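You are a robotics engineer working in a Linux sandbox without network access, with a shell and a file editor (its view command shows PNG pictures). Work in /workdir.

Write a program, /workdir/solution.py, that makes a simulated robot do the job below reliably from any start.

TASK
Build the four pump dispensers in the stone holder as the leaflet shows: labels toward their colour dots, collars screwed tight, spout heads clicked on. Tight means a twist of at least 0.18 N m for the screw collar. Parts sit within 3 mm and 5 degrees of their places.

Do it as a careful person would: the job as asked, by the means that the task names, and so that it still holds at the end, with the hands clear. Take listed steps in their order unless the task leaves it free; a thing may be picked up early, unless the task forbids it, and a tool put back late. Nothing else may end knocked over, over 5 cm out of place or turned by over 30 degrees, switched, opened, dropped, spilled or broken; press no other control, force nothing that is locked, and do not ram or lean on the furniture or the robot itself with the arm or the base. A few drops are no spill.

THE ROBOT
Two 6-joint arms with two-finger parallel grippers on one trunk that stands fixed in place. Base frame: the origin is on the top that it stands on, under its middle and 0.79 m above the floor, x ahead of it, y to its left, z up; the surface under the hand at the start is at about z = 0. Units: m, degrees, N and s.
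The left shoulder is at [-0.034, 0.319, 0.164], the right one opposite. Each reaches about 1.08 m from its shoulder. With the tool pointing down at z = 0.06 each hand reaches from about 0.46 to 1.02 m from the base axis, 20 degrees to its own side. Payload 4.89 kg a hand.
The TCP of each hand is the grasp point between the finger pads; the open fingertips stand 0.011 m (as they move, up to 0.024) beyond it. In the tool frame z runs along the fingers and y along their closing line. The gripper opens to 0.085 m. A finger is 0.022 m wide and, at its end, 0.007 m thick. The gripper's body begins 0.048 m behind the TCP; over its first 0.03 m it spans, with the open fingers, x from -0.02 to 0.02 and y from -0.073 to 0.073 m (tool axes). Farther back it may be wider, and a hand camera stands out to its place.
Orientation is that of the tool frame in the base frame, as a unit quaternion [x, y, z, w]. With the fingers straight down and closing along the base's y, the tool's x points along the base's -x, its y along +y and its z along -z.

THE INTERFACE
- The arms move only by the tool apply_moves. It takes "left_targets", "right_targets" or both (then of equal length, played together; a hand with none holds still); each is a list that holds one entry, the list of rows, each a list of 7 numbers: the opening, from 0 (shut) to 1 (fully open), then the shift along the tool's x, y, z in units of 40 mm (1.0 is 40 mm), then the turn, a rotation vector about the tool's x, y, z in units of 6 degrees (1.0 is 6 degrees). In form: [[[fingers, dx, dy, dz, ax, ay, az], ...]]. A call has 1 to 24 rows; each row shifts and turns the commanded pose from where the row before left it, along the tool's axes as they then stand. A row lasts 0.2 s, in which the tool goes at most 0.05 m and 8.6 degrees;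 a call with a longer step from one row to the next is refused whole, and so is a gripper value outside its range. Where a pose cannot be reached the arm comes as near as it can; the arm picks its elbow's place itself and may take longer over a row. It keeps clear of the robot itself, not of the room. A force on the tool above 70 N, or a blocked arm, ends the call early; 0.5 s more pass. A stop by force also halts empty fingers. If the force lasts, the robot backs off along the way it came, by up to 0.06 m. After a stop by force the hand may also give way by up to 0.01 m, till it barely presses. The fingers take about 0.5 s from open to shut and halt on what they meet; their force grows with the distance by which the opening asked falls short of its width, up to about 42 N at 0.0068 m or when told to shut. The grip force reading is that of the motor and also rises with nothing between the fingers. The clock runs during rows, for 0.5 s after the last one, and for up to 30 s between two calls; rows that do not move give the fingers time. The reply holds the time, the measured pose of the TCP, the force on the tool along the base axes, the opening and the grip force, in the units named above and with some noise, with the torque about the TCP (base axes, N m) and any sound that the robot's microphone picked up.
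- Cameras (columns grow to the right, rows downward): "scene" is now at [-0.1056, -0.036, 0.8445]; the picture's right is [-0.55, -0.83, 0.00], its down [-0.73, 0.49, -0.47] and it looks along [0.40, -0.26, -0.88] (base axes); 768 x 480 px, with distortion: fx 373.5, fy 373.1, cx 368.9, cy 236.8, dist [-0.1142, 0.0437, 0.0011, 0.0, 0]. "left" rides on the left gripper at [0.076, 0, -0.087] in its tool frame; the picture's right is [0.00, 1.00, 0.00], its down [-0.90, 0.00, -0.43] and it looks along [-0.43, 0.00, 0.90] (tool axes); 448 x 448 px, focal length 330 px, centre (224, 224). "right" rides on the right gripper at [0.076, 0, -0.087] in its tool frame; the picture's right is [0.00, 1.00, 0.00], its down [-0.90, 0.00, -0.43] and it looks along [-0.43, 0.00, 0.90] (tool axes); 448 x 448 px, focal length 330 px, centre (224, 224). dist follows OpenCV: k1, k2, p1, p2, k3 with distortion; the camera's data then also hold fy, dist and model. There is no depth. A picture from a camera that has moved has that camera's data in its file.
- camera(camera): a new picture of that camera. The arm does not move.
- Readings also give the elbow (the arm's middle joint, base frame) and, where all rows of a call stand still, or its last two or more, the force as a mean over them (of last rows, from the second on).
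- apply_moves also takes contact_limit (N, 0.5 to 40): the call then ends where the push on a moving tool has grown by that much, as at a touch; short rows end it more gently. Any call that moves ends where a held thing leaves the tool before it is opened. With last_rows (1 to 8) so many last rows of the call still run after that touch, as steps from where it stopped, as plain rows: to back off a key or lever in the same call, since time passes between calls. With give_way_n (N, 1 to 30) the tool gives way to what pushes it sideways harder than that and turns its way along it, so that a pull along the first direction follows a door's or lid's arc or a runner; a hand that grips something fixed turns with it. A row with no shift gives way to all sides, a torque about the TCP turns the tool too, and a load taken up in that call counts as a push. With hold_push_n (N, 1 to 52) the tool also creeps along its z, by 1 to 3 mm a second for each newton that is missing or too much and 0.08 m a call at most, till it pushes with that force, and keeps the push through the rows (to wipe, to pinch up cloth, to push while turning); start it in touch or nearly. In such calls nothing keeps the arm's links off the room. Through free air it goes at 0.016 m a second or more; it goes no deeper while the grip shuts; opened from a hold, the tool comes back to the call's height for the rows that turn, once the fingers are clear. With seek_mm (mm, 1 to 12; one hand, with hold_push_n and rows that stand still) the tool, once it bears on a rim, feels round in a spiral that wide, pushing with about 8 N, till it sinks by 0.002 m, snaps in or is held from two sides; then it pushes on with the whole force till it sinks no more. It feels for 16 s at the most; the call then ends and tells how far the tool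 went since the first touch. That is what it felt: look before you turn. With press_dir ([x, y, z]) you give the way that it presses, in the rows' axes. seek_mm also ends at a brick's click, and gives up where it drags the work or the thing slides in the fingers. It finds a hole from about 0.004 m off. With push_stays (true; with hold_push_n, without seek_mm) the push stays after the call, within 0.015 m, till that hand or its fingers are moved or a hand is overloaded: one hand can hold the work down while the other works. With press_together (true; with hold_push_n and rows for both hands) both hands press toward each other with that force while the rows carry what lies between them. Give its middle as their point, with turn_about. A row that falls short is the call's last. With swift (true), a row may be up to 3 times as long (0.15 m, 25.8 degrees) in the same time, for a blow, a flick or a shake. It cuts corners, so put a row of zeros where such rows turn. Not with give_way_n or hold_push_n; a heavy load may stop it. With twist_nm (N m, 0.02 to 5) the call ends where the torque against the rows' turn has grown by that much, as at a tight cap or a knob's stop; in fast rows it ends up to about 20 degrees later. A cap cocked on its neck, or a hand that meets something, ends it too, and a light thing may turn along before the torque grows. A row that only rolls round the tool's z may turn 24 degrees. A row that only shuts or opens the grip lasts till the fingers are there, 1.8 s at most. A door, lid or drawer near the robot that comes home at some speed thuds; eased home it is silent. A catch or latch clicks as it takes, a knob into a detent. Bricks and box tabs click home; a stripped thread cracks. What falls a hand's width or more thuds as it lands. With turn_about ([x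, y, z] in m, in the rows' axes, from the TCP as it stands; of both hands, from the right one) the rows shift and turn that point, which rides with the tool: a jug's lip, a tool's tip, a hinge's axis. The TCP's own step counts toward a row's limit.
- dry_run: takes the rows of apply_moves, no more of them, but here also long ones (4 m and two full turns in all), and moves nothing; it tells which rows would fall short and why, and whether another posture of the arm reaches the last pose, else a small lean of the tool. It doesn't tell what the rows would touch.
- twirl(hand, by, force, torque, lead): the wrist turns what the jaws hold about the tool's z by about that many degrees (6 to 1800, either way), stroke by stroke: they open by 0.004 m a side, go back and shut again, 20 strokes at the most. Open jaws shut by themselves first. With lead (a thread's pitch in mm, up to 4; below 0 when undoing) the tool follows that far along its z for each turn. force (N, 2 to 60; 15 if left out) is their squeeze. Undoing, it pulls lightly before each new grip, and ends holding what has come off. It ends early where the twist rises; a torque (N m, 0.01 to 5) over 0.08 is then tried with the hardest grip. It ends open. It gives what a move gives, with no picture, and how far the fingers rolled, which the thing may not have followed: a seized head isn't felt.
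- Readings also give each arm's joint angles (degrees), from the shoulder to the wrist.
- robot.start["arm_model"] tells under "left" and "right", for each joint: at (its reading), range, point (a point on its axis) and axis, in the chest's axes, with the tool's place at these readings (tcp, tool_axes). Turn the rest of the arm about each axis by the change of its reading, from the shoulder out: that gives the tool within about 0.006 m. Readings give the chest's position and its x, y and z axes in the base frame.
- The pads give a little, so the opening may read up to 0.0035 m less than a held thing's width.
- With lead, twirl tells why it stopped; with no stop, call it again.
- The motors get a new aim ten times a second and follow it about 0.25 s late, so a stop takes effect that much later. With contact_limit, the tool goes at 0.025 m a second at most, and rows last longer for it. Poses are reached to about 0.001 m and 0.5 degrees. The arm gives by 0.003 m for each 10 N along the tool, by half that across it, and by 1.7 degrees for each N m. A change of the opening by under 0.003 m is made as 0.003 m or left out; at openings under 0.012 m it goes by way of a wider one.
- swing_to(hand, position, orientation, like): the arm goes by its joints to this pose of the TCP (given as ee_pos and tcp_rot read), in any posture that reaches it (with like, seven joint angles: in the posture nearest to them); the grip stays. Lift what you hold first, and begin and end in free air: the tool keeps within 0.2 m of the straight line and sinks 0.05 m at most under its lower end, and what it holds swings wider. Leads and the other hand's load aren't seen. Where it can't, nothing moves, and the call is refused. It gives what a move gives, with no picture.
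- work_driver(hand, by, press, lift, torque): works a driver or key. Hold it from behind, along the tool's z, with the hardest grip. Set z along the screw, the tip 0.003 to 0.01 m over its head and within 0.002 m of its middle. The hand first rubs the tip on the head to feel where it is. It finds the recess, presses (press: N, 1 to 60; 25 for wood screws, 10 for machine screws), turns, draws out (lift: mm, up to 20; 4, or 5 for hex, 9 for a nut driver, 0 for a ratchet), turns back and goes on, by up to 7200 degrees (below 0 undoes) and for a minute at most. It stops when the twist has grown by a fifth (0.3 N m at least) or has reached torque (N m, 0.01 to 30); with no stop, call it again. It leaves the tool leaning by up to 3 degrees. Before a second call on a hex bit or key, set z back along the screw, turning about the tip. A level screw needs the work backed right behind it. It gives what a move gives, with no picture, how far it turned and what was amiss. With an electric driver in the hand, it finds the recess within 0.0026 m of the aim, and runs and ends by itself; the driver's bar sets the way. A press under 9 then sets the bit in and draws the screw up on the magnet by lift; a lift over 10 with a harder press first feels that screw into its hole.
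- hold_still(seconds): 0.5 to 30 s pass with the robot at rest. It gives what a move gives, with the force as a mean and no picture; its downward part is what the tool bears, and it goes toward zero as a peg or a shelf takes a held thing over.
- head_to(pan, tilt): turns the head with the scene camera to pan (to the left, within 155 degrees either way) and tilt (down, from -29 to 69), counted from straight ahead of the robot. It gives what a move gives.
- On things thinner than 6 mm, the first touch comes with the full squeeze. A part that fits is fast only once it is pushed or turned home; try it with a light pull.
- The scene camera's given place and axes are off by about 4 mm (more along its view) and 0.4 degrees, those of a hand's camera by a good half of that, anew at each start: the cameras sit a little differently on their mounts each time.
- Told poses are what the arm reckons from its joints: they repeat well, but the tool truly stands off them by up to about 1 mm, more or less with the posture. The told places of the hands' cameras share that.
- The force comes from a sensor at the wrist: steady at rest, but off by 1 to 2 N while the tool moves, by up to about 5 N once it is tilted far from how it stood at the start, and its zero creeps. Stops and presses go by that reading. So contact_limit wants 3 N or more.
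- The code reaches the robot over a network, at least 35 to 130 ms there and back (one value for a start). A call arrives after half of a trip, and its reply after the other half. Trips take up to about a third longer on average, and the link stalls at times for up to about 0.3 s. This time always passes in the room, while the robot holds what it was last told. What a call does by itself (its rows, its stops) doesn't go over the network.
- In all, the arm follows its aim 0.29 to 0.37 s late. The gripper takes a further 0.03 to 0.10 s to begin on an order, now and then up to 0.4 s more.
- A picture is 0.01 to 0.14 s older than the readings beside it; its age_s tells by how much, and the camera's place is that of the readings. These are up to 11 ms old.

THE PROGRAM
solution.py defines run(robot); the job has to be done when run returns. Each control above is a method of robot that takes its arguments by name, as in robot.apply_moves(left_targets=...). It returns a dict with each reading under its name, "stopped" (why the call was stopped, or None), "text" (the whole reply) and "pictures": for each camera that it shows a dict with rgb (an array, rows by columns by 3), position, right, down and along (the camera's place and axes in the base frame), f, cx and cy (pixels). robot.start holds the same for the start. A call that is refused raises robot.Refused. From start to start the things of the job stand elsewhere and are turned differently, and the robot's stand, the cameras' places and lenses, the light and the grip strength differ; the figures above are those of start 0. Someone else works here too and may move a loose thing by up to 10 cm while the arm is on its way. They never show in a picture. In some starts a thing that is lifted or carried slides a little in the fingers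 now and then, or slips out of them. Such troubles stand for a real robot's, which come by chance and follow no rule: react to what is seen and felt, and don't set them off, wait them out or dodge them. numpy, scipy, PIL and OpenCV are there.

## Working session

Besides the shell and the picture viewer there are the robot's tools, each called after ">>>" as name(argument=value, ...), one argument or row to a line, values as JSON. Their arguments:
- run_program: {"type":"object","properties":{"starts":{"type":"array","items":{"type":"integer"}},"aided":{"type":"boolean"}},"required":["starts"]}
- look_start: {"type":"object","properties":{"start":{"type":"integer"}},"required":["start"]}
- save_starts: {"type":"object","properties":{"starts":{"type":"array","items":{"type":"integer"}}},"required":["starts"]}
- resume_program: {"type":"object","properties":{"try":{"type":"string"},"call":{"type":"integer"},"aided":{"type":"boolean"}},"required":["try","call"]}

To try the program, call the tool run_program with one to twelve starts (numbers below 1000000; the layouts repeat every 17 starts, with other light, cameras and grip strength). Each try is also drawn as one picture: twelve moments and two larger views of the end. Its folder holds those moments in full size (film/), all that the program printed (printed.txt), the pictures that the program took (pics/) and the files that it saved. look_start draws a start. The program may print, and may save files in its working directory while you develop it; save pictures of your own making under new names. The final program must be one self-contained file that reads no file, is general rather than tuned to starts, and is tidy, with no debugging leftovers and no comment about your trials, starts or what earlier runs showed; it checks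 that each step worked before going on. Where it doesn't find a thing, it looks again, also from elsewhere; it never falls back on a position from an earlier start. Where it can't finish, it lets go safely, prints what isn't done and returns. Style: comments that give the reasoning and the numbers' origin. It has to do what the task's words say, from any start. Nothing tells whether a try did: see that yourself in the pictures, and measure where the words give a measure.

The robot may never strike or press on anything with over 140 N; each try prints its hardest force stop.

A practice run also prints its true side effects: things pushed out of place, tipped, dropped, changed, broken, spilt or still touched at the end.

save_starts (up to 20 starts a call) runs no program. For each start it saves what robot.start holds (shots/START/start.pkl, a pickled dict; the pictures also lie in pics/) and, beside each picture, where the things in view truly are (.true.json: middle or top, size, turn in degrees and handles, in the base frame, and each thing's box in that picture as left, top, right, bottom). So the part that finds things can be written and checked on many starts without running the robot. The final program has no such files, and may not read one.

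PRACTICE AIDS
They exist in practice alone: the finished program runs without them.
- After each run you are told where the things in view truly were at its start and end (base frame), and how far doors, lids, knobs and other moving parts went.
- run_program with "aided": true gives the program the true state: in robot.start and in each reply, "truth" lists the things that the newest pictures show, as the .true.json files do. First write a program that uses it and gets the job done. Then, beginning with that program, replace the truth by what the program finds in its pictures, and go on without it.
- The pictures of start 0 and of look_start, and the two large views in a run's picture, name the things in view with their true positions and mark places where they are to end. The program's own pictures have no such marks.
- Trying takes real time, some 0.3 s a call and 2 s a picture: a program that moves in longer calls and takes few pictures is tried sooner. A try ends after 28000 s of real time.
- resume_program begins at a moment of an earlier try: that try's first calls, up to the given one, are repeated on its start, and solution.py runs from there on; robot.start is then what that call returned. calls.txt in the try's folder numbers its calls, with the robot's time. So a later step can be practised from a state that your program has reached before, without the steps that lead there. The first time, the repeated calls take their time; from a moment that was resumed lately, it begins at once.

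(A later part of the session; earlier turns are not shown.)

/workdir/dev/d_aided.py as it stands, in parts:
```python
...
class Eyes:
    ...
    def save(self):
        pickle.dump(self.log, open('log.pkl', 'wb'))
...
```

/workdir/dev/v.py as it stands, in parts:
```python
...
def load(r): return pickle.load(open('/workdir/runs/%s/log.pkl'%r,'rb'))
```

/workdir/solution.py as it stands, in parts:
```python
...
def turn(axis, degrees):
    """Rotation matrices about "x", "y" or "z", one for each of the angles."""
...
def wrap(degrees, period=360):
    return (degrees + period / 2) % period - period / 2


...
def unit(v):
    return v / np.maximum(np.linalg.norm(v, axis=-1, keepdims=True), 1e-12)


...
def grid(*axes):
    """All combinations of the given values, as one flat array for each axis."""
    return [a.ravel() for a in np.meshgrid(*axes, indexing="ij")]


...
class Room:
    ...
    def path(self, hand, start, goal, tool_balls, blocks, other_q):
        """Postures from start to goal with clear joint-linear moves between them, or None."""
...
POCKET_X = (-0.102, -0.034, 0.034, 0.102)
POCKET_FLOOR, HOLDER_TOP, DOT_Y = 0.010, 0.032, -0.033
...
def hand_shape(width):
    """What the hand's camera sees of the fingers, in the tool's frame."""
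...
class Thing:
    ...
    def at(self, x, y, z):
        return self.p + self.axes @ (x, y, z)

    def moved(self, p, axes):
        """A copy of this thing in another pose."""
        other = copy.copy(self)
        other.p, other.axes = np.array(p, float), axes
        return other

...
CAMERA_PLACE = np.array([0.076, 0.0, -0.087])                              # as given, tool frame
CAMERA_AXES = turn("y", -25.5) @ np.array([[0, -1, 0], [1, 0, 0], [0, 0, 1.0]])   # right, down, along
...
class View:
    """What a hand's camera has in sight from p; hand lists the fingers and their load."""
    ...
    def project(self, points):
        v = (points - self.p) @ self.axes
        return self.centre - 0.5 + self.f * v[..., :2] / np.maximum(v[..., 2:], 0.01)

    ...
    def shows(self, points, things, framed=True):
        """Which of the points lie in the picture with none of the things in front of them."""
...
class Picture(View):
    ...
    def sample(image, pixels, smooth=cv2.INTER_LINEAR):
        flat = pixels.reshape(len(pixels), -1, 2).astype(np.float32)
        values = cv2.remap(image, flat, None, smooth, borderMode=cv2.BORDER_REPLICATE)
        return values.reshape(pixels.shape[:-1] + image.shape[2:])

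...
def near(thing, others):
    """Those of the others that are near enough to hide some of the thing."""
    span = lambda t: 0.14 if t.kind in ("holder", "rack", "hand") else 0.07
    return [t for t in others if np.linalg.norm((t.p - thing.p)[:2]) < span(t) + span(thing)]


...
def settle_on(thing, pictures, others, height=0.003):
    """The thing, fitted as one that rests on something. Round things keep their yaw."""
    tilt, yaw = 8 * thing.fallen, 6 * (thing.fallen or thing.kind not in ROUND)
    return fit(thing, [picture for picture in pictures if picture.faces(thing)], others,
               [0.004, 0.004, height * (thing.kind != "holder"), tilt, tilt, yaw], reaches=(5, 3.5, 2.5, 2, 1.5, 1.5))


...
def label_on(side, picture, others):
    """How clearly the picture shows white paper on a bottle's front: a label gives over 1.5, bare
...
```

View /workdir/tmp/end1.png

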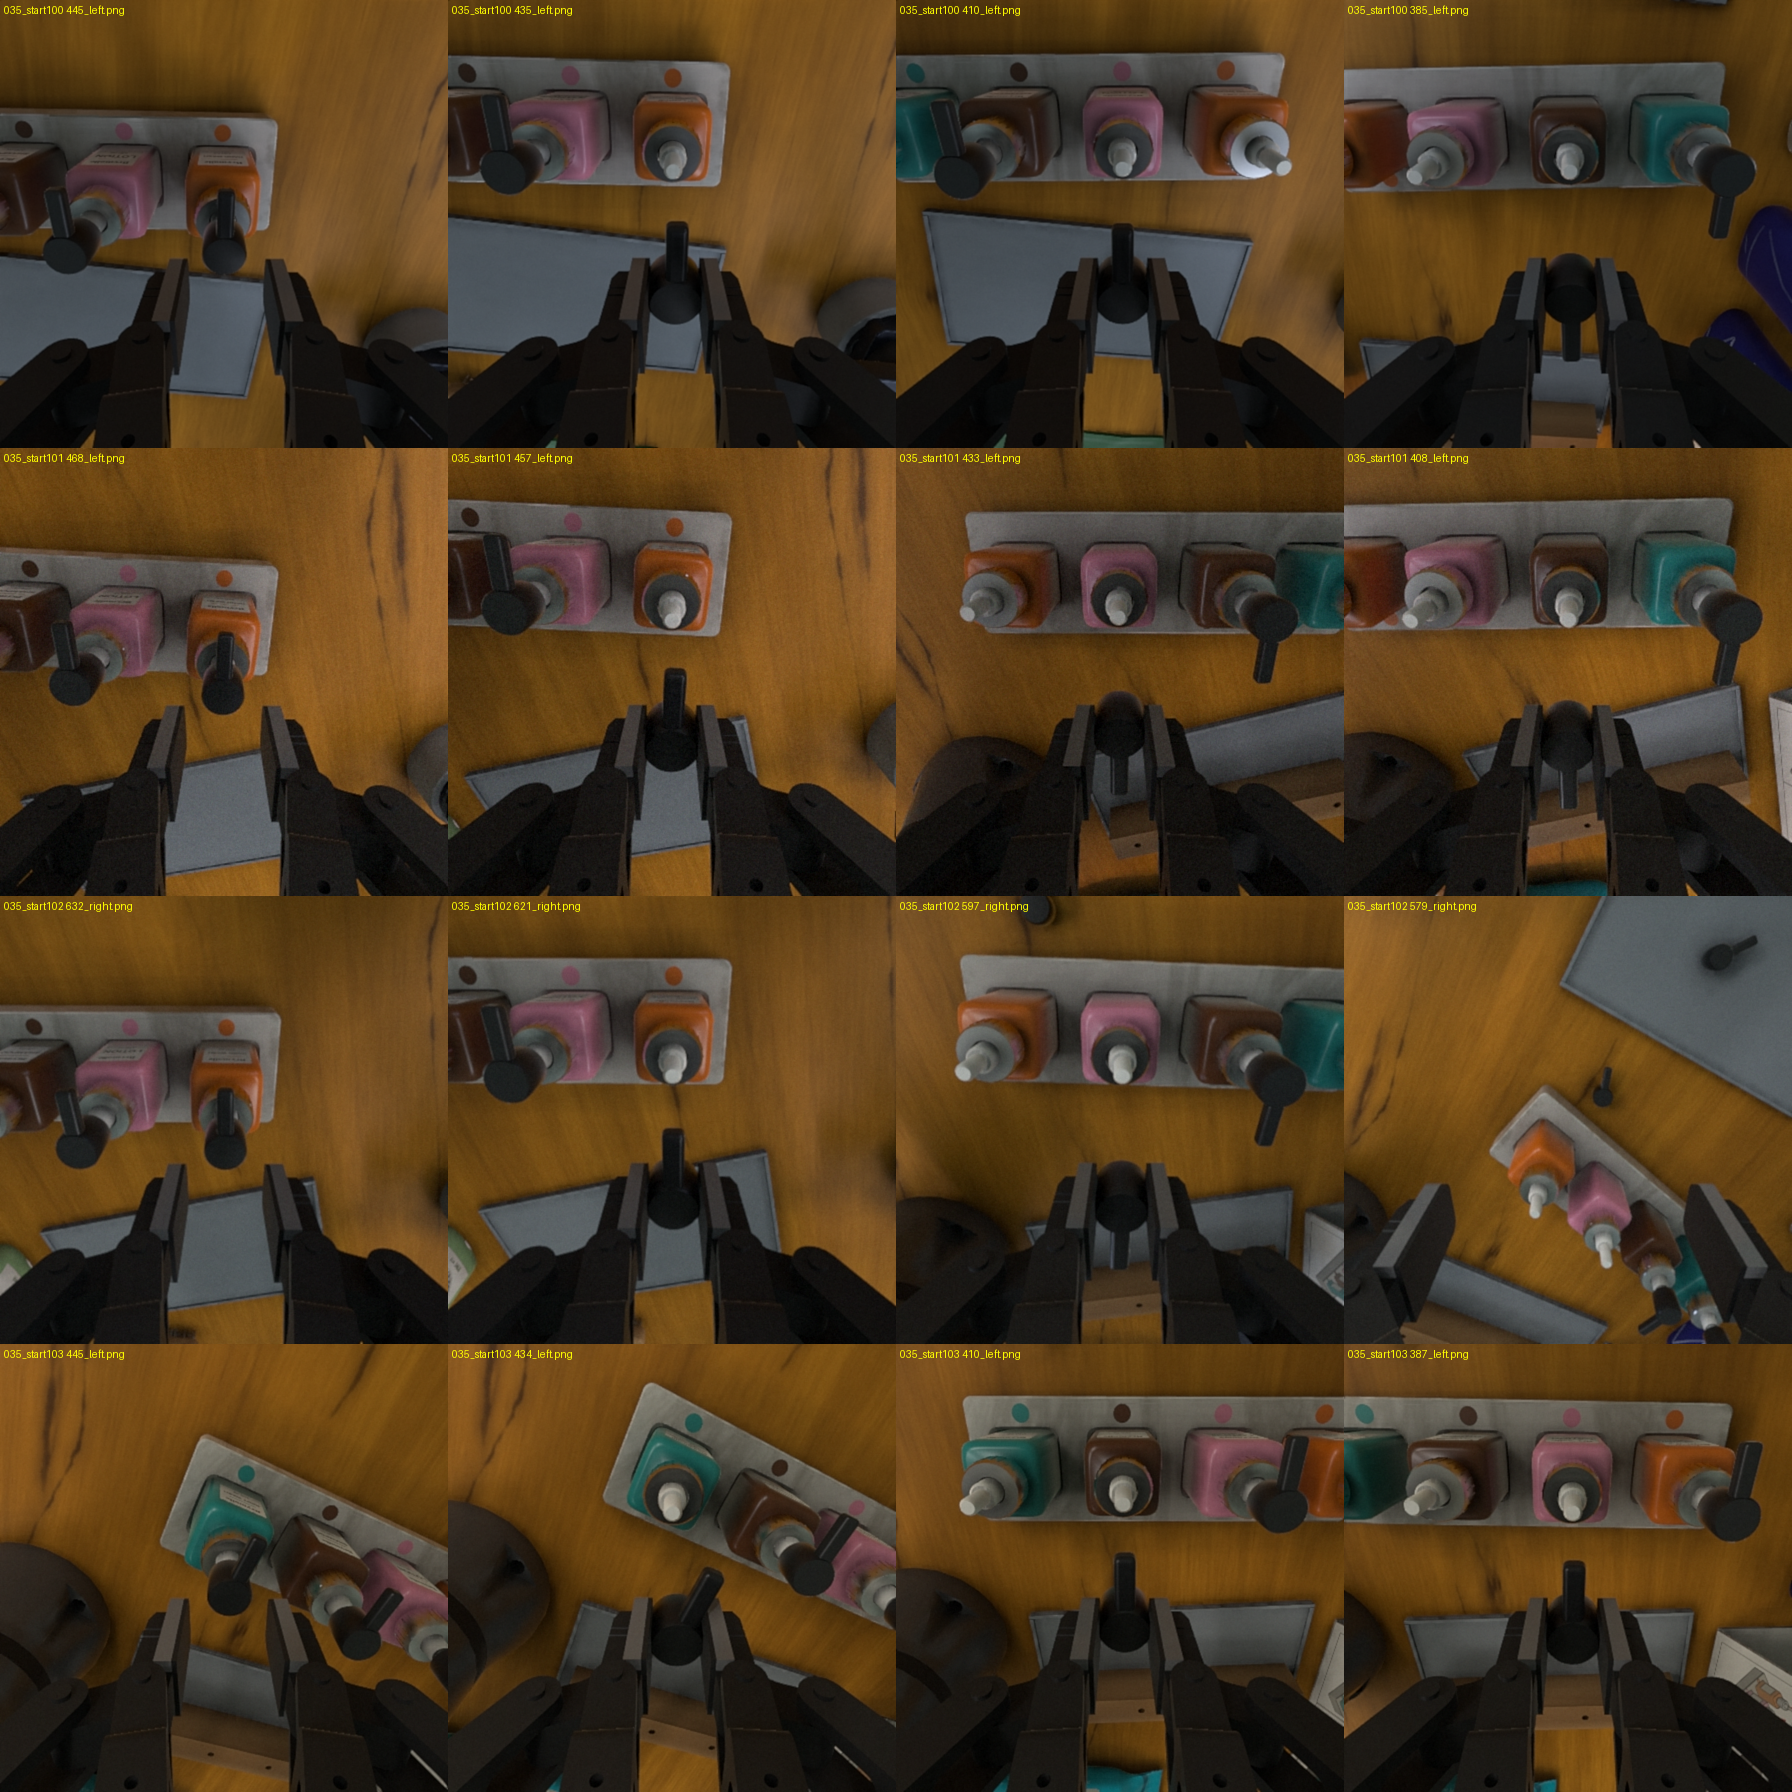

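```bash
cd /workdir; cat > dev/sheet.py <<'E'
"""sheet.py out run first count : contact sheet of the program's pictures"""
import sys, glob, re
from PIL import Image, ImageDraw
out, run, a, n = sys.argv[1], sys.argv[2], int(sys.argv[3]), int(sys.argv[4])
files = sorted(glob.glob(f'/workdir/runs/{run}/pics/*.png'), key=lambda f:int(re.findall(r'(\d+)_',f.split('/')[-1])[0]))
files = [f for f in files if 'scene' not in f][a:a+n]
W=256; N=7
sheet = Image.new('RGB', (W*N, W*((len(files)+N-1)//N)))
for k, f in enumerate(files):
    im = Image.open(f).convert('RGB').resize((W,W)).point(lambda v: 255*(v/255)**0.7); ImageDraw.Draw(im).text((4,4), f'{a+k}: '+f.split('/')[-1], fill=(255,255,0))
    sheet.paste(im, (k%N*W, k//N*W))
sheet.save(out)
E
python3 dev/sheet.py tmp/s.png 035_start102 8 49; ls runs/035_start102/pics/*.png | wc -l
```

```text
150
```

View /workdir/tmp/s.png

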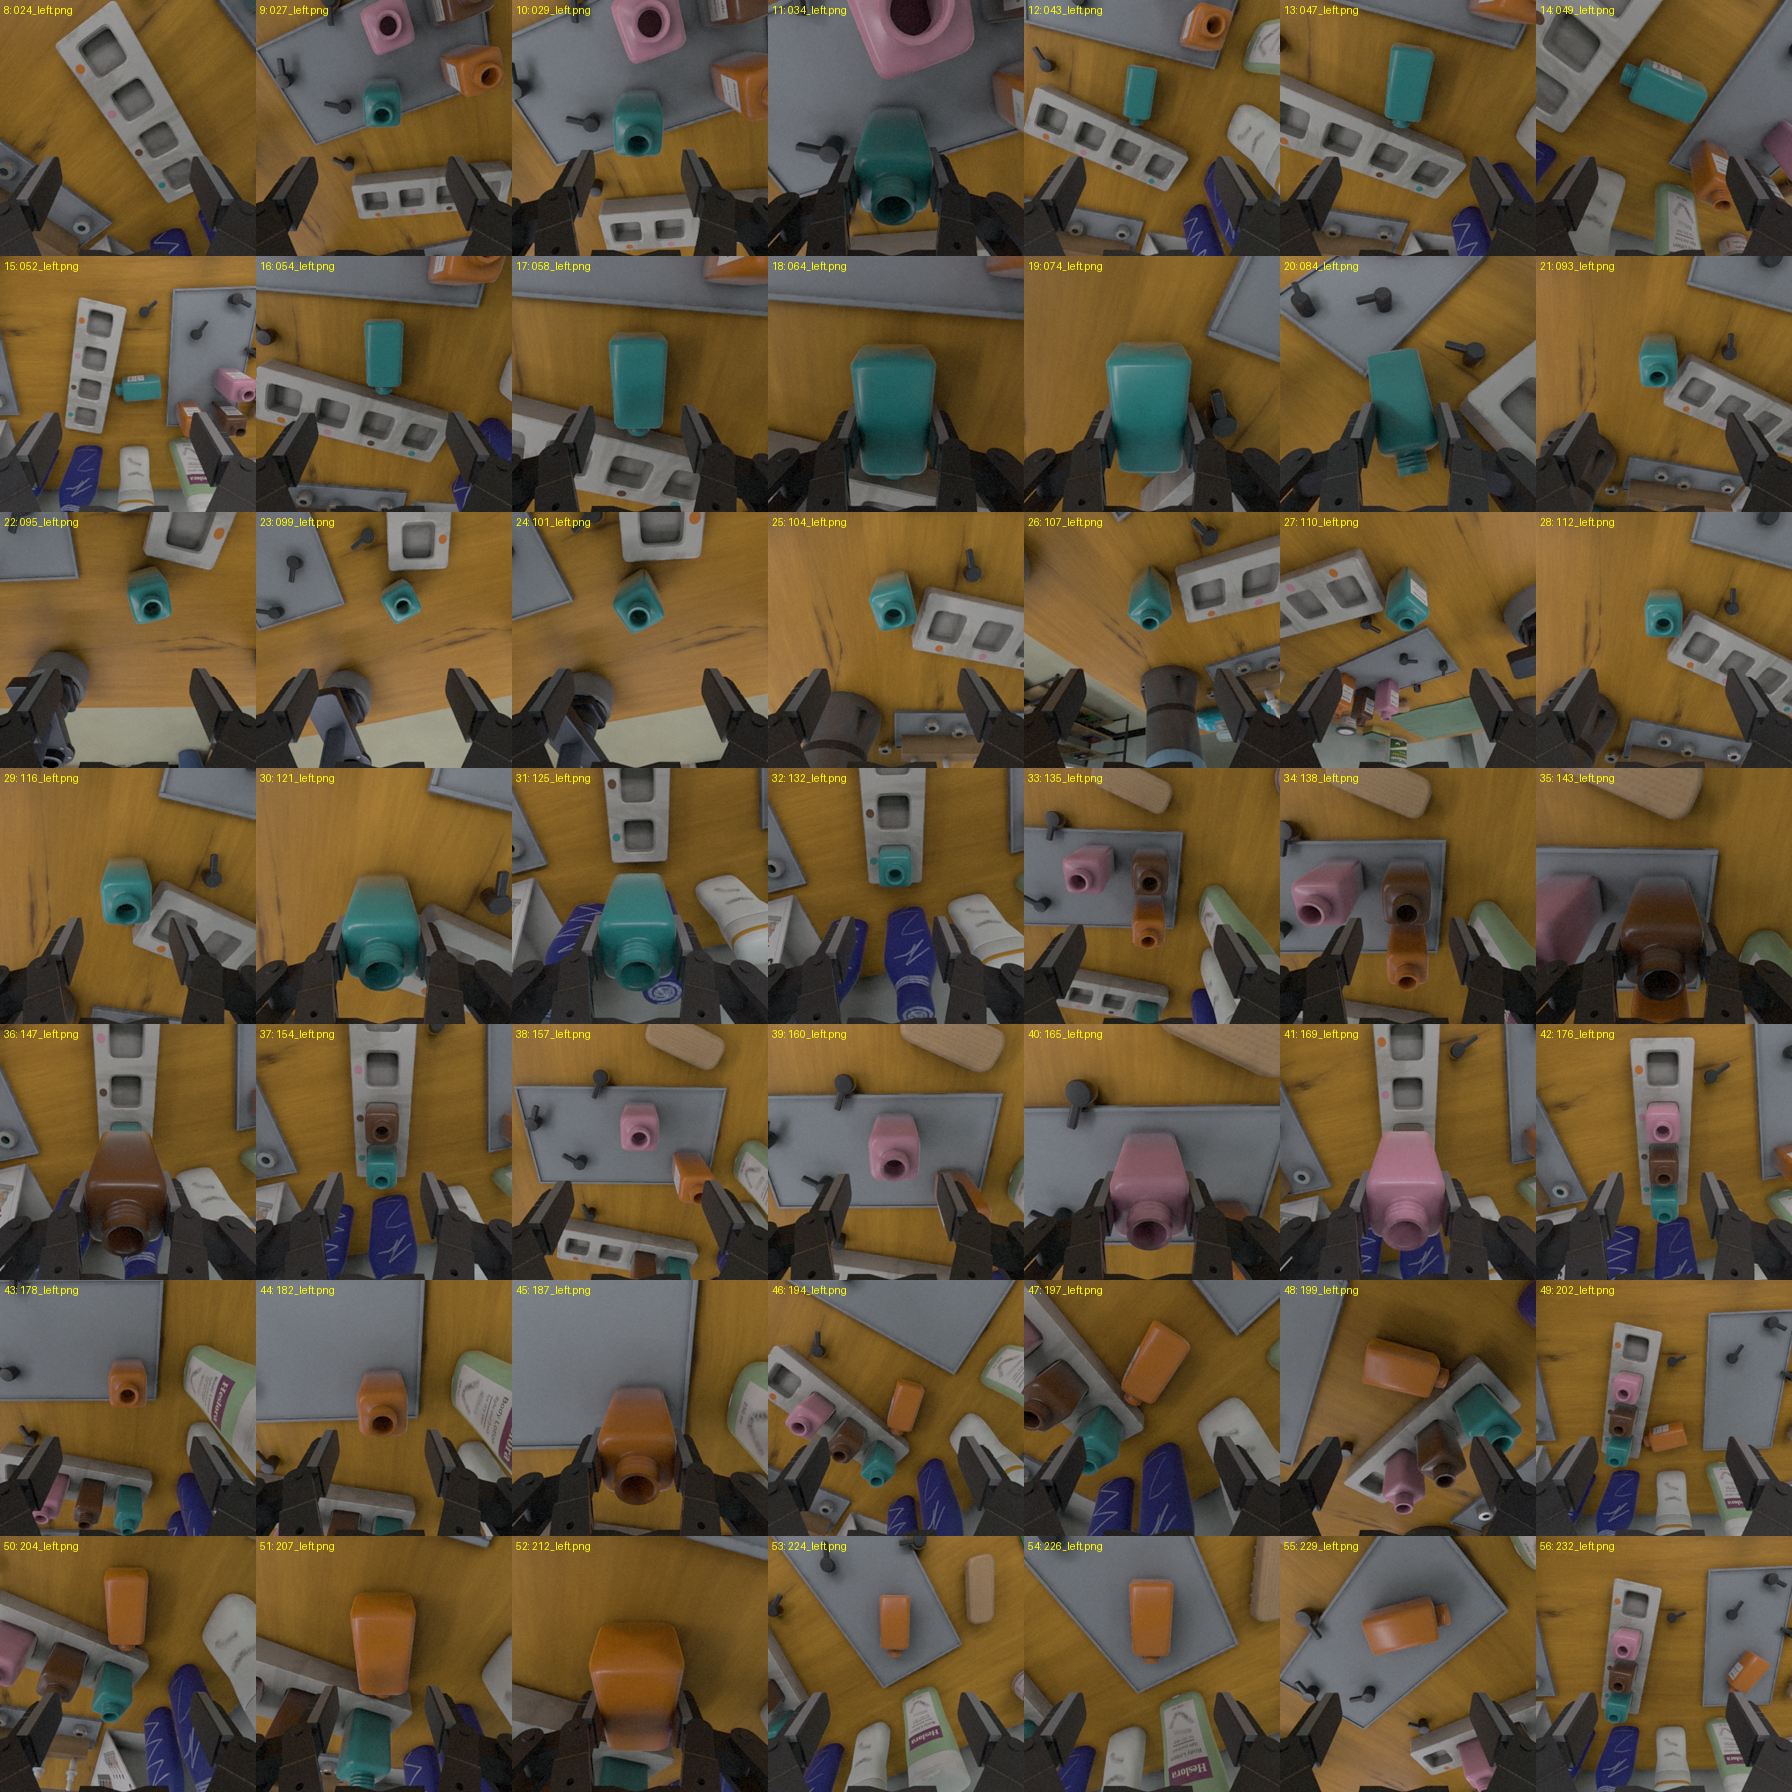

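>>> run_program(
  starts=[104,105,106,107,108,109],
)

```text
start 104: the program ran to its end; ended at 910 s after 190 calls; force stops 0; side effects: none; picture: runs/036_start104/film.png
truly, at the start (base frame, m): stone holder middle [0.275, -0.221, 0.016], turned -175.0 degrees; square bottle middle [0.42, -0.021, 0.053], turned -90.0 degrees; square bottle middle [0.282, 0.123, 0.047], turned -180.0 degrees; square bottle middle [0.42, 0.057, 0.053], turned -90.0 degrees; square bottle middle [0.343, -0.021, 0.053], turned -90.0 degrees; dip tube pump middle [0.272, -0.493, 0.06], turned -90.0 degrees; dip tube pump middle [0.338, -0.493, 0.06], turned -90.0 degrees; dip tube pump middle [0.404, -0.493, 0.06], turned -90.0 degrees; spout head middle [0.2, 0.108, 0.01], turned -45.0 degrees; screw collar middle [0.289, -0.436, 0.015], turned -164.0 degrees; spout head middle [0.262, 0.004, 0.016], turned -88.0 degrees; screw collar middle [0.352, -0.574, 0.009], turned -79.0 degrees; spout head middle [0.177, 0.032, 0.016], turned -73.0 degrees; screw collar middle [0.404, -0.435, 0.015], turned -90.0 degrees; spout head middle [0.232, -0.106, 0.01], turned 61.0 degrees; flip lid middle [0.535, 0.002, 0.179], turned to -0.0 degrees (shut 0.0, open 150.0)
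truly, at the end (base frame, m): stone holder middle [0.275, -0.221, 0.016], turned -175.0 degrees; square bottle middle [0.42, -0.021, 0.053], turned -90.0 degrees; square bottle middle [0.282, 0.123, 0.047], turned -180.0 degrees; square bottle middle [0.42, 0.057, 0.053], turned -90.0 degrees; square bottle middle [0.343, -0.021, 0.053], turned -90.0 degrees; dip tube pump middle [0.206, -0.493, 0.06], turned -90.0 degrees; dip tube pump middle [0.272, -0.493, 0.06], turned -90.0 degrees; dip tube pump middle [0.338, -0.493, 0.06], turned -90.0 degrees; dip tube pump middle [0.404, -0.493, 0.06], turned -90.0 degrees; screw collar middle [0.206, -0.435, 0.015], turned -90.0 degrees; spout head middle [0.2, 0.108, 0.01], turned -45.0 degrees; screw collar middle [0.289, -0.436, 0.015], turned -164.0 degrees; spout head middle [0.262, 0.004, 0.016], turned -88.0 degrees; screw collar middle [0.352, -0.574, 0.009], turned -79.0 degrees; spout head middle [0.177, 0.032, 0.016], turned -73.0 degrees; screw collar middle [0.404, -0.435, 0.015], turned -90.0 degrees
truly, parts that move: flip lid turns from 0 (shut) to 150 (open) degrees: -0 at the start, -0 to -0 on the way, -0 at the end; spray bottle trigger turns from 0 (shut) to 20 (open) degrees: -0 at the start, -0 to -0 on the way, -0 at the end
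Trouble: a bottle's label is not to be seen.
Trouble: a bottle's label is not to be seen.
Trouble: a bottle's label is not to be seen.
Trouble: a bottle's label is not to be seen.
Trouble: a bottle's label is not to be seen.
Trouble: a bottle's label is not to be seen.
Trouble: a bottle's label is not to be seen.
Trouble: a bottle's label is not to be seen.
Trouble: a bottle's label is not to be seen.
Trouble: a bottle's label is not to be seen.
Not done: no bottle in place 1; no pump in place 1; no collar in place 1; no head in place 1; no bottle in place 2; no pump in place 2; no collar in place 2; no head in place 2; no bottle in place 3; no pump in place 3; no collar in place 3; no head in place 3; no bottle in place 4; no pump in place 4; no collar in place 4; no head in place 4.

start 105: the program ran to its end; ended at 1144 s after 406 calls; force stops 0; side effects: none; picture: runs/036_start105/film.png
truly, at the start (base frame, m): stone holder middle [0.29, -0.13, 0.016], turned -90.0 degrees; square bottle middle [0.411, 0.082, 0.053], turned -89.0 degrees; square bottle middle [0.332, 0.158, 0.053], turned -89.0 degrees; square bottle middle [0.409, 0.16, 0.053], turned -89.0 degrees; square bottle middle [0.334, 0.08, 0.053], turned -89.0 degrees; dip tube pump middle [0.338, -0.393, 0.06], turned -90.0 degrees; dip tube pump middle [0.404, -0.393, 0.06], turned -90.0 degrees; spout head middle [0.254, 0.187, 0.016], turned -142.0 degrees; screw collar middle [0.159, -0.284, 0.009], turned -88.0 degrees; spout head middle [0.228, 0.054, 0.016], turned 116.0 degrees; screw collar middle [0.365, -0.473, 0.009], turned -104.0 degrees; spout head middle [0.174, 0.192, 0.016], turned -149.0 degrees; screw collar middle [0.435, -0.476, 0.009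], turned 96.0 degrees; spout head middle [0.202, -0.14, 0.01], turned 119.0 degrees; bottle cap middle [0.561, -0.024, 0.15], turned -87.0 degrees; bottle cap middle [0.559, -0.143, 0.185], turned -88.0 degrees
truly, at the end (base frame, m): stone holder middle [0.29, -0.13, 0.016], turned -90.0 degrees; square bottle middle [0.29, -0.029, 0.057], turned -90.0 degrees; square bottle middle [0.29, -0.096, 0.057], turned -91.0 degrees; square bottle middle [0.29, -0.165, 0.057], turned -89.0 degrees; square bottle middle [0.29, -0.233, 0.057], turned -90.0 degrees; dip tube pump middle [0.289, -0.165, 0.084], turned 26.0 degrees; screw collar middle [0.29, -0.233, 0.099], turned 136.0 degrees; spout head middle [0.279, -0.029, 0.133], turned -90.0 degrees; screw collar middle [0.29, -0.165, 0.099], turned -91.0 degrees; spout head middle [0.28, -0.097, 0.133], turned -90.0 degrees; screw collar middle [0.29, -0.029, 0.099], turned -38.0 degrees; spout head middle [0.281, -0.233, 0.133], turned -90.0 degrees; screw collar middle [0.29, -0.096, 0.099], turned 151.0 degrees; spout head middle [0.279, -0.165, 0.133], turned -90.0 degrees; flip lid middle [0.535, 0.102, 0.179], turned to -0.0 degrees (shut 0.0, open 150.0); nail brush middle [0.4, 0.27, 0.017], turned -20.0 degrees
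truly, parts that move: flip lid turns from 0 (shut) to 150 (open) degrees: -0 at the start, -0 to -0 on the way, -0 at the end
Once more: a bottle does not go in.
All four dispensers are built.

start 106: the program ran to its end; ended at 1270 s after 440 calls; force stops 0; side effects: none; picture: runs/036_start106/film.png
truly, at the start (base frame, m): stone holder middle [0.327, -0.336, 0.016], turned 110.0 degrees; square bottle middle [0.42, -0.121, 0.053], turned -90.0 degrees; square bottle middle [0.343, -0.043, 0.053], turned -90.0 degrees; square bottle middle [0.42, -0.043, 0.053], turned -90.0 degrees; square bottle middle [0.324, -0.127, 0.053], turned 54.0 degrees; dip tube pump middle [0.206, -0.593, 0.06], turned -90.0 degrees; dip tube pump middle [0.404, -0.593, 0.06], turned -90.0 degrees; screw collar middle [0.225, -0.654, 0.009], turned -74.0 degrees; spout head middle [0.167, 0.014, 0.01], turned -26.0 degrees; spout head middle [0.258, -0.096, 0.016], turned -109.0 degrees; spout head middle [0.318, 0.013, 0.01], turned 85.0 degrees; screw collar middle [0.343, -0.66, 0.009], turned 167.0 degrees; spout head middle [0.201, -0.121, 0.016], turned -90.0 degrees; flip lid middle [0.535, -0.098, 0.179], turned to -0.0 degrees (shut 0.0, open 150.0); lotion bottle middle [0.535, -0.098, 0.087], turned -90.0 degrees; bottle cap middle [0.561, -0.224, 0.15], turned -87.0 degrees
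truly, at the end (base frame, m): stone holder middle [0.327, -0.336, 0.016], turned 110.0 degrees; square bottle middle [0.363, -0.431, 0.057], turned 111.0 degrees; square bottle middle [0.339, -0.368, 0.057], turned 111.0 degrees; square bottle middle [0.315, -0.304, 0.057], turned 108.0 degrees; square bottle middle [0.292, -0.24, 0.057], turned 110.0 degrees; screw collar middle [0.292, -0.24, 0.099], turned -2.0 degrees; spout head middle [0.347, -0.364, 0.133], turned 110.0 degrees; screw collar middle [0.315, -0.304, 0.099], turned -136.0 degrees; spout head middle [0.302, -0.238, 0.133], turned 110.0 degrees; screw collar middle [0.339, -0.368, 0.099], turned -51.0 degrees; spout head middle [0.371, -0.428, 0.133], turned 112.0 degrees; screw collar middle [0.363, -0.431, 0.099], turned -177.0 degrees; spout head middle [0.324, -0.3, 0.133], turned 111.0 degrees; spray bottle middle [0.6, 0.4, 0.135], turned -75.0 degrees; face cloth middle [0.341, 0.309, 0.003], its own corners [[0.178, 0.459, 0.004], [0.191, 0.157, 0.004], [0.495, 0.165, 0.003], [0.481, 0.466, 0.006]], 100% lying open; sponge middle [0.6, 0.25, 0.016]
truly, parts that move: flip lid turns from 0 (shut) to 150 (open) degrees: -0 at the start, -0 to -0 on the way, -0 at the end; spray bottle trigger turns from 0 (shut) to 20 (open) degrees: -0 at the start, -0 to -0 on the way, -0 at the end; wipes lid turns from 0 (shut) to 172 (open) degrees: 163.2 at the start, 163.2 to 163.2 on the way, 163.2 at the end
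Once more: a head does not go in.
All four dispensers are built.

start 107: the program ran to its end; ended at 1189 s after 401 calls; force stops 0; side effects: none; picture: runs/036_start107/film.png
truly, at the start (base frame, m): stone holder middle [0.285, -0.174, 0.016], turned -8.0 degrees; square bottle middle [0.42, 0.079, 0.053], turned -90.0 degrees; square bottle middle [0.343, 0.157, 0.053], turned -90.0 degrees; square bottle middle [0.42, 0.157, 0.053], turned -90.0 degrees; square bottle middle [0.333, 0.082, 0.053], turned -38.0 degrees; dip tube pump middle [0.206, -0.393, 0.06], turned -90.0 degrees; dip tube pump middle [0.272, -0.393, 0.06], turned -90.0 degrees; dip tube pump middle [0.338, -0.393, 0.06], turned -90.0 degrees; dip tube pump middle [0.404, -0.393, 0.06], turned -90.0 degrees; screw collar middle [0.232, -0.447, 0.009], turned 14.0 degrees; spout head middle [0.289, 0.218, 0.01], turned 118.0 degrees; screw collar middle [0.255, -0.338, 0.015], turned 151.0 degrees; spout head middle [0.191, 0.064, 0.016], turned 23.0 degrees; screw collar middle [0.377, -0.484, 0.009], turned 158.0 degrees; spout head middle [0.288, 0.148, 0.016], turned 39.0 degrees; screw collar middle [0.404, -0.335, 0.015], turned -90.0 degrees
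truly, at the end (base frame, m): stone holder middle [0.285, -0.174, 0.016], turned -8.0 degrees; square bottle middle [0.184, -0.16, 0.057], turned -7.0 degrees; square bottle middle [0.252, -0.169, 0.057], turned -9.0 degrees; square bottle middle [0.319, -0.178, 0.057], turned -7.0 degrees; square bottle middle [0.386, -0.188, 0.057], turned -7.0 degrees; dip tube pump middle [0.183, -0.16, 0.084], turned -56.0 degrees; dip tube pump middle [0.251, -0.169, 0.084], turned 21.0 degrees; screw collar middle [0.184, -0.16, 0.099], turned 83.0 degrees; spout head middle [0.182, -0.17, 0.133], turned -8.0 degrees; screw collar middle [0.252, -0.169, 0.099], turned 151.0 degrees; spout head middle [0.318, -0.189, 0.133], turned -7.0 degrees; screw collar middle [0.386, -0.188, 0.099], turned -164.0 degrees; spout head middle [0.25, -0.179, 0.133], turned -8.0 degrees; screw collar middle [0.319, -0.178, 0.099], turned -6.0 degrees; spout head middle [0.384, -0.198, 0.133], turned -8.0 degrees; flip lid middle [0.535, 0.102, 0.179], turned to -0.0 degrees (shut 0.0, open 150.0)
truly, parts that move: flip lid turns from 0 (shut) to 150 (open) degrees: -0 at the start, -0 to -0 on the way, -0 at the end
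All four dispensers are built.

start 108: the program ran to its end; ended at 1135 s after 400 calls; force stops 0; side effects: none; picture: runs/036_start108/film.png
truly, at the start (base frame, m): stone holder middle [0.274, -0.235, 0.016], turned -92.0 degrees; square bottle middle [0.425, -0.031, 0.053], turned -136.0 degrees; square bottle middle [0.343, 0.057, 0.053], turned -90.0 degrees; square bottle middle [0.42, 0.057, 0.053], turned -90.0 degrees; square bottle middle [0.343, -0.021, 0.053], turned -90.0 degrees; dip tube pump middle [0.338, -0.493, 0.06], turned -90.0 degrees; dip tube pump middle [0.404, -0.493, 0.06], turned -90.0 degrees; spout head middle [0.282, 0.105, 0.01], turned 21.0 degrees; spout head middle [0.182, -0.146, 0.01], turned -86.0 degrees; screw collar middle [0.41, -0.567, 0.009], turned -79.0 degrees; spout head middle [0.167, 0.109, 0.01], turned 21.0 degrees; screw collar middle [0.403, -0.448, 0.015], turned -130.0 degrees; spout head middle [0.185, -0.055, 0.016], turned -37.0 degrees; flip lid middle [0.535, 0.002, 0.179], turned to -0.0 degrees (shut 0.0, open 150.0); bottle cap middle [0.561, -0.124, 0.15], turned -87.0 degrees; lotion bottle middle [0.535, 0.002, 0.087], turned -90.0 degrees
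truly, at the end (base frame, m): stone holder middle [0.274, -0.235, 0.016], turned -92.0 degrees; square bottle middle [0.277, -0.133, 0.057], turned -92.0 degrees; square bottle middle [0.275, -0.202, 0.057], turned -93.0 degrees; square bottle middle [0.273, -0.269, 0.057], turned -92.0 degrees; square bottle middle [0.27, -0.338, 0.057], turned -93.0 degrees; dip tube pump middle [0.27, -0.338, 0.084], turned -53.0 degrees; dip tube pump middle [0.273, -0.269, 0.084], turned -23.0 degrees; dip tube pump middle [0.274, -0.202, 0.084], turned -44.0 degrees; screw collar middle [0.27, -0.338, 0.099], turned 96.0 degrees; spout head middle [0.264, -0.201, 0.133], turned -93.0 degrees; screw collar middle [0.273, -0.269, 0.099], turned -52.0 degrees; spout head middle [0.26, -0.337, 0.133], turned -95.0 degrees; screw collar middle [0.277, -0.133, 0.099], turned -22.0 degrees; spout head middle [0.267, -0.132, 0.133], turned -92.0 degrees; screw collar middle [0.275, -0.202, 0.099], turned -39.0 degrees; spout head middle [0.263, -0.269, 0.133], turned -92.0 degrees
truly, parts that move: flip lid turns from 0 (shut) to 150 (open) degrees: -0 at the start, -0 to -0 on the way, -0 at the end
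All four dispensers are built.

start 109: the program ran to its end; ended at 1431 s after 460 calls; force stops 0; side effects: none; picture: runs/036_start109/film.png
truly, at the start (base frame, m): stone holder middle [0.299, -0.296, 0.016], turned 178.0 degrees; square bottle middle [0.417, -0.022, 0.053], turned -91.0 degrees; square bottle middle [0.341, 0.057, 0.053], turned -91.0 degrees; square bottle middle [0.418, 0.056, 0.053], turned -91.0 degrees; square bottle middle [0.34, -0.021, 0.053], turned -91.0 degrees; dip tube pump middle [0.338, -0.493, 0.06], turned -90.0 degrees; dip tube pump middle [0.404, -0.493, 0.06], turned -90.0 degrees; spout head middle [0.264, 0.077, 0.016], turned -25.0 degrees; screw collar middle [0.272, -0.435, 0.015], turned -90.0 degrees; spout head middle [0.206, -0.136, 0.01], turned -47.0 degrees; screw collar middle [0.338, -0.547, 0.009], turned 79.0 degrees; spout head middle [0.197, 0.047, 0.016], turned 163.0 degrees; screw collar middle [0.344, -0.419, 0.015], turned 50.0 degrees; spout head middle [0.264, -0.029, 0.016], turned -28.0 degrees; bottle cap middle [0.556, -0.359, 0.185], turned -102.0 degrees; flip lid middle [0.535, 0.002, 0.179], turned to -0.0 degrees (shut 0.0, open 150.0)
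truly, at the end (base frame, m): stone holder middle [0.299, -0.296, 0.016], turned 178.0 degrees; square bottle middle [0.402, -0.3, 0.057], turned 179.0 degrees; square bottle middle [0.333, -0.298, 0.057], turned 177.0 degrees; square bottle middle [0.266, -0.295, 0.057], turned 179.0 degrees; square bottle middle [0.197, -0.293, 0.057], turned 176.0 degrees; dip tube pump middle [0.197, -0.292, 0.084], turned -147.0 degrees; dip tube pump middle [0.265, -0.296, 0.084], turned -171.0 degrees; screw collar middle [0.197, -0.293, 0.099], turned -27.0 degrees; spout head middle [0.265, -0.286, 0.133], turned 178.0 degrees; screw collar middle [0.266, -0.295, 0.099], turned 147.0 degrees; spout head middle [0.333, -0.287, 0.133], turned 178.0 degrees; screw collar middle [0.402, -0.3, 0.099], turned 153.0 degrees; spout head middle [0.402, -0.29, 0.133], turned 178.0 degrees; screw collar middle [0.333, -0.298, 0.099], turned 31.0 degrees; spout head middle [0.198, -0.282, 0.133], turned 178.0 degrees; spray bottle middle [0.6, 0.5, 0.135], turned -75.0 degrees
truly, parts that move: flip lid turns from 0 (shut) to 150 (open) degrees: -0 at the start, -0 to -0 on the way, -0 at the end
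Trouble: the left arm does not get where it should.
Trouble: the left arm does not get where it should.
Trouble: a head is not where it was.
All four dispensers are built.
```

```bash
cd /workdir; python3 dev/sheet.py tmp/s.png 036_start104 0 28; ls runs/036_start104/pics/*.png | wc -l
```

```text
80
```

View /workdir/tmp/s.png

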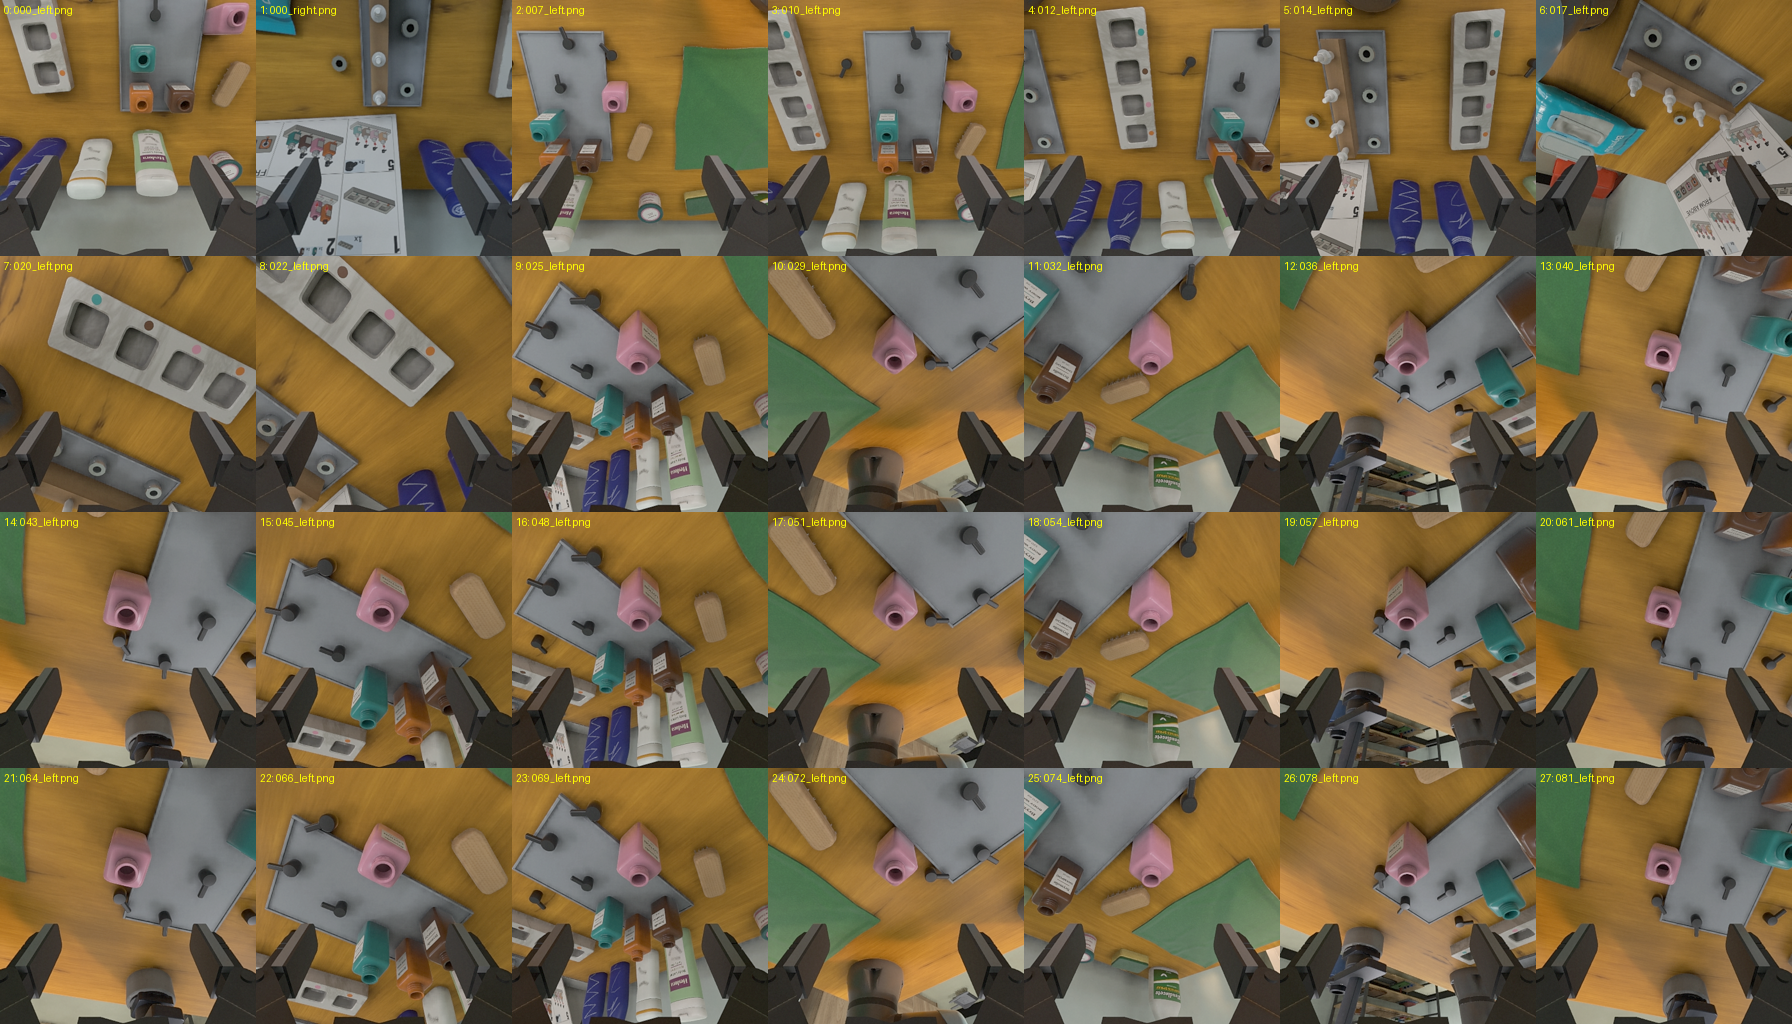

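```bash
cd /workdir; cat dev/ecommon.py; ls runs | wc -l; ls runs | tr '\n' ' '; python3 -c "
import json;d=json.load(open('shots/2/pics/000_scene.true.json'));print(type(d)); print(json.dumps(d)[:900])"; head -30 dev/e9.py
```

```text
Z = np.array([0, 0, 1.0])
def ex(d): return [l for l in extra(d) if 'joints allow' not in l]
def near(d, name, p):
    c = [t for t in d['truth'] if t['name'] == name]
    if not c: return None
    t = min(c, key=lambda t: np.linalg.norm(np.array(t['centre'])[:2] - p[:2])); return t['centre'], t['yaw'], t['tilt']
61
002_start1 004_start12 005_start12 006_start12 007_start12 008_start12 009_start12 010_start12 011_start12 012_start12 013_start14 014_start14 015_start12 016_start0 017_start0 018_start13 018_start3 019_start14 019_start7 020_start0 020_start3 021_start0 021_start13 022_start13 023_start3 024_start14 024_start16 024_start2 024_start5 024_start7 024_start9 025_start2 025_start4 025_start6 025_start8 026_start10 026_start11 027_start10 028_start10 029_start1 029_start15 030_start17 030_start19 031_start1 031_start10 032_start1 032_start15 033_start15 033_start5 034_start16 034_start3 035_start100 035_start101 035_start102 035_start103 036_start104 036_start105 036_start106 036_start107 036_start108 036_start109 <class 'dict'>
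{"time_s": 0.0, "things": [{"name": "stone holder", "centre": [0.275, -0.221, 0.016], "size": [0.28, 0.086, 0.032], "yaw": -175.0, "tilt": 0, "foot_top_z": [0.0, 0.032], "box": [346, 189, 425, 292]}, {"name": "square bottle", "centre": [0.42, -0.021, 0.053], "size": [0.044, 0.044, 0.093], "yaw": -90.0, "tilt": 0, "foot_top_z": [0.006, 0.099], "box": [279, 197, 303, 226]}, {"name": "square bottle", "centre": [0.282, 0.123, 0.047], "size": [0.044, 0.044, 0.093], "yaw": -180.0, "tilt": 0, "foot_top_z": [0.0, 0.093], "box": [237, 263, 266, 294]}, {"name": "square bottle", "centre": [0.42, 0.057, 0.053], "size": [0.044, 0.044, 0.093], "yaw": -90.0, "tilt": 0, "foot_top_z": [0.006, 0.099], "box": [250, 206, 277, 238]}, {"name": "square bottle", "centre": [0.343, -0.021, 0.053], "size": [0.044, 0.044, 0.093], "yaw": -90.0, "tilt": 0, "foot_top_z": [0.006, 0.099], "box": [288, 221, 313, 252]}, {
def goq(A, q, say=True):
    q0 = A.q.copy(); q = np.array(q, float); n = 2
    while True:
        P = [fk(A.h, q0 + (q - q0)*t) for t in np.linspace(0, 1, n)]; P[0] = (A.p, A.R)
        rows = [[A.open] + list(a[1].T @ (b[0] - a[0])/0.04) + list(np.degrees(Rot.from_matrix(a[1].T @ b[1]).as_rotvec())/6) for a, b in zip(P, P[1:])]
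        r = np.array(rows)
        if np.linalg.norm(r[:, 1:4], axis=1).max() < 1.1 and np.linalg.norm(r[:, 4:], axis=1).max() < 1.35: break
        n += 1
    d = A.play([[float(x) for x in r] for r in rows])
    if say: print('goq', q, '->', A.q, n, ex(d))
    return d
def run(robot):
    L, R = Arm(robot, 'left'), Arm(robot, 'right')
    goq(R, [-85, 30, 60, 90, 90, 0])
    b = np.array([0.345, -0.074, 0.006]); h = np.array([0.248, -0.248, 0]) + rz(14) @ [-0.102, 0, 0]
    L.go(b + 0.2*Z, down(180), grip=0.065/0.085); L.go(b + 0.12*Z, down(180)); L.go(b + 0.07*Z, down(180)); L.grip(0); print(L.w)
    L.go(b + 0.2*Z); L.go(h + 0.2*Z, down(104)); L.go(h + 0.12*Z, down(104)); L.go(h + 0.11*Z, down(104)); L.go(h + 0.07*Z, step=0.005, contact_limit=8); L.say(); print(ex(L.d))
    L.grip(0.055); L.go(h + 0.25*Z); L.go([0.3, 0.2, 0.3], down(60))
    robot.camera(camera='scene')
    for q1 in (-30, 10):
      for q0 in list(np.arange(-70, 0, 3.0)):
        d = goq(R, [q0, q1, 60 - q1, 60, 90, 0], False)
        t = near(d, 'square bottle', h)
        print(q1, q0, t, ex(d))
        if d['stopped'] or 'leant' in d['text']: break
      goq(R, [-70, q1, 60 - q1, 60, 90, 0])
    robot.camera(camera='scene')
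```

```bash
cd /workdir; export OMP_NUM_THREADS=1 OPENBLAS_NUM_THREADS=1; cat > dev/labdata.py <<'E'
import sys, glob, json, re, pickle, numpy as np
sys.path.insert(0,'/workdir')
from solution import *
import solution as S
from PIL import Image
part=int(sys.argv[1])
out=[]
runs=sorted(glob.glob('/workdir/runs/*'))[part::2]
for run in runs:
    s=int(run.split('start')[1]); L=s%17
    truth=json.load(open(f'/workdir/shots/{L}/pics/000_scene.true.json'))['things']
    bottles=[Thing('bottle',[*t['centre'][:2],t['foot_top_z'][0]],t['yaw']) for t in truth if t['name']=='square bottle']
    h=[t for t in truth if t['name']=='stone holder'][0]; holder=Thing('holder',[*h['centre'][:2],0],h['yaw'])
    homes=[Thing('bottle',holder.at(x,0,POCKET_FLOOR),holder.yaw) for x in POCKET_X]
    files=sorted((f for f in glob.glob(run+'/pics/*.png') if 'scene' not in f), key=lambda f:int(re.findall(r'(\d+)_',f.split('/')[-1])[0]))
    for i,f in enumerate(files):
        early=i<30; late=len(files)>70 and i>len(files)-45 and i%3==0
        if not (early or late): continue
        try: d=json.load(open(f[:-4]+'.json'))
        except Exception: continue
        if 'position' not in d: continue
        d['rgb']=np.array(Image.open(f).convert('RGB'))
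        axes=np.column_stack([d['right'],d['down'],d['along']]); p=np.array(d['position'])
        ta=axes@CAMERA_AXES.T; hand=Thing('hand',p-ta@CAMERA_PLACE,axes=ta); hand.shape=hand_shape(0.085)
        pic=None
        group=bottles if early else homes
        for k,b in enumerate(group):
            v=View(d,p,axes,[hand])
            if abs(v.project(b.middle)-224).max()>215 or np.linalg.norm(b.middle-p)<0.19: continue
            if max(unit(p-b.at(0,0,0.05))@(b.axes@turn('z',90*j))[:,1] for j in range(4))<0.25: continue
            pic=pic or Picture(d,p,axes,[hand])
            others=[o for o in group if o is not b]+[holder]
            seen=settle_on(b,[pic],others,0.001)
            if not seen or seen.score<0.55 or np.linalg.norm(seen.p-b.p)>0.006 or abs(wrap(seen.yaw-b.yaw))>8: continue
            for j in range(4):
                side=seen.moved(seen.p,seen.axes@turn('z',90*j))
                cos=unit(p-side.at(0,-0.022,0.05))@-side.axes[:,1]
                if cos<0.15: continue
                z,x=grid(np.arange(0,0.0761,0.001),np.arange(-0.022,0.0221,0.001))
                pts=side.p+np.column_stack([x,0*x-0.022,z])@side.axes.T
                shown=pic.shows(pts,[side]+near(side,others)+pic.hand)
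                rgb=pic.sample(pic.rgb,pic.project(pts))
                out.append(dict(run=run.split('/')[-1],file=f.split('/')[-1],k=k,early=early,side=j,cos=cos,dist=np.linalg.norm(b.middle-p),bench=pic.bench,
                    old=label_on(side,pic,others),rgb=rgb.reshape(77,45,3),shown=shown.reshape(77,45),p=seen.p,axes=seen.axes))
    print(run,len(out),flush=True)
pickle.dump(out,open(f'/workdir/tmp/lab{part}.pkl','wb'))
E
(python3 dev/labdata.py 0 > tmp/l0.txt 2>&1 &  python3 dev/labdata.py 1 > tmp/l1.txt 2>&1; wait); tail -2 tmp/l0.txt tmp/l1.txt
```

```text
tail: option used in invalid context -- 2
```

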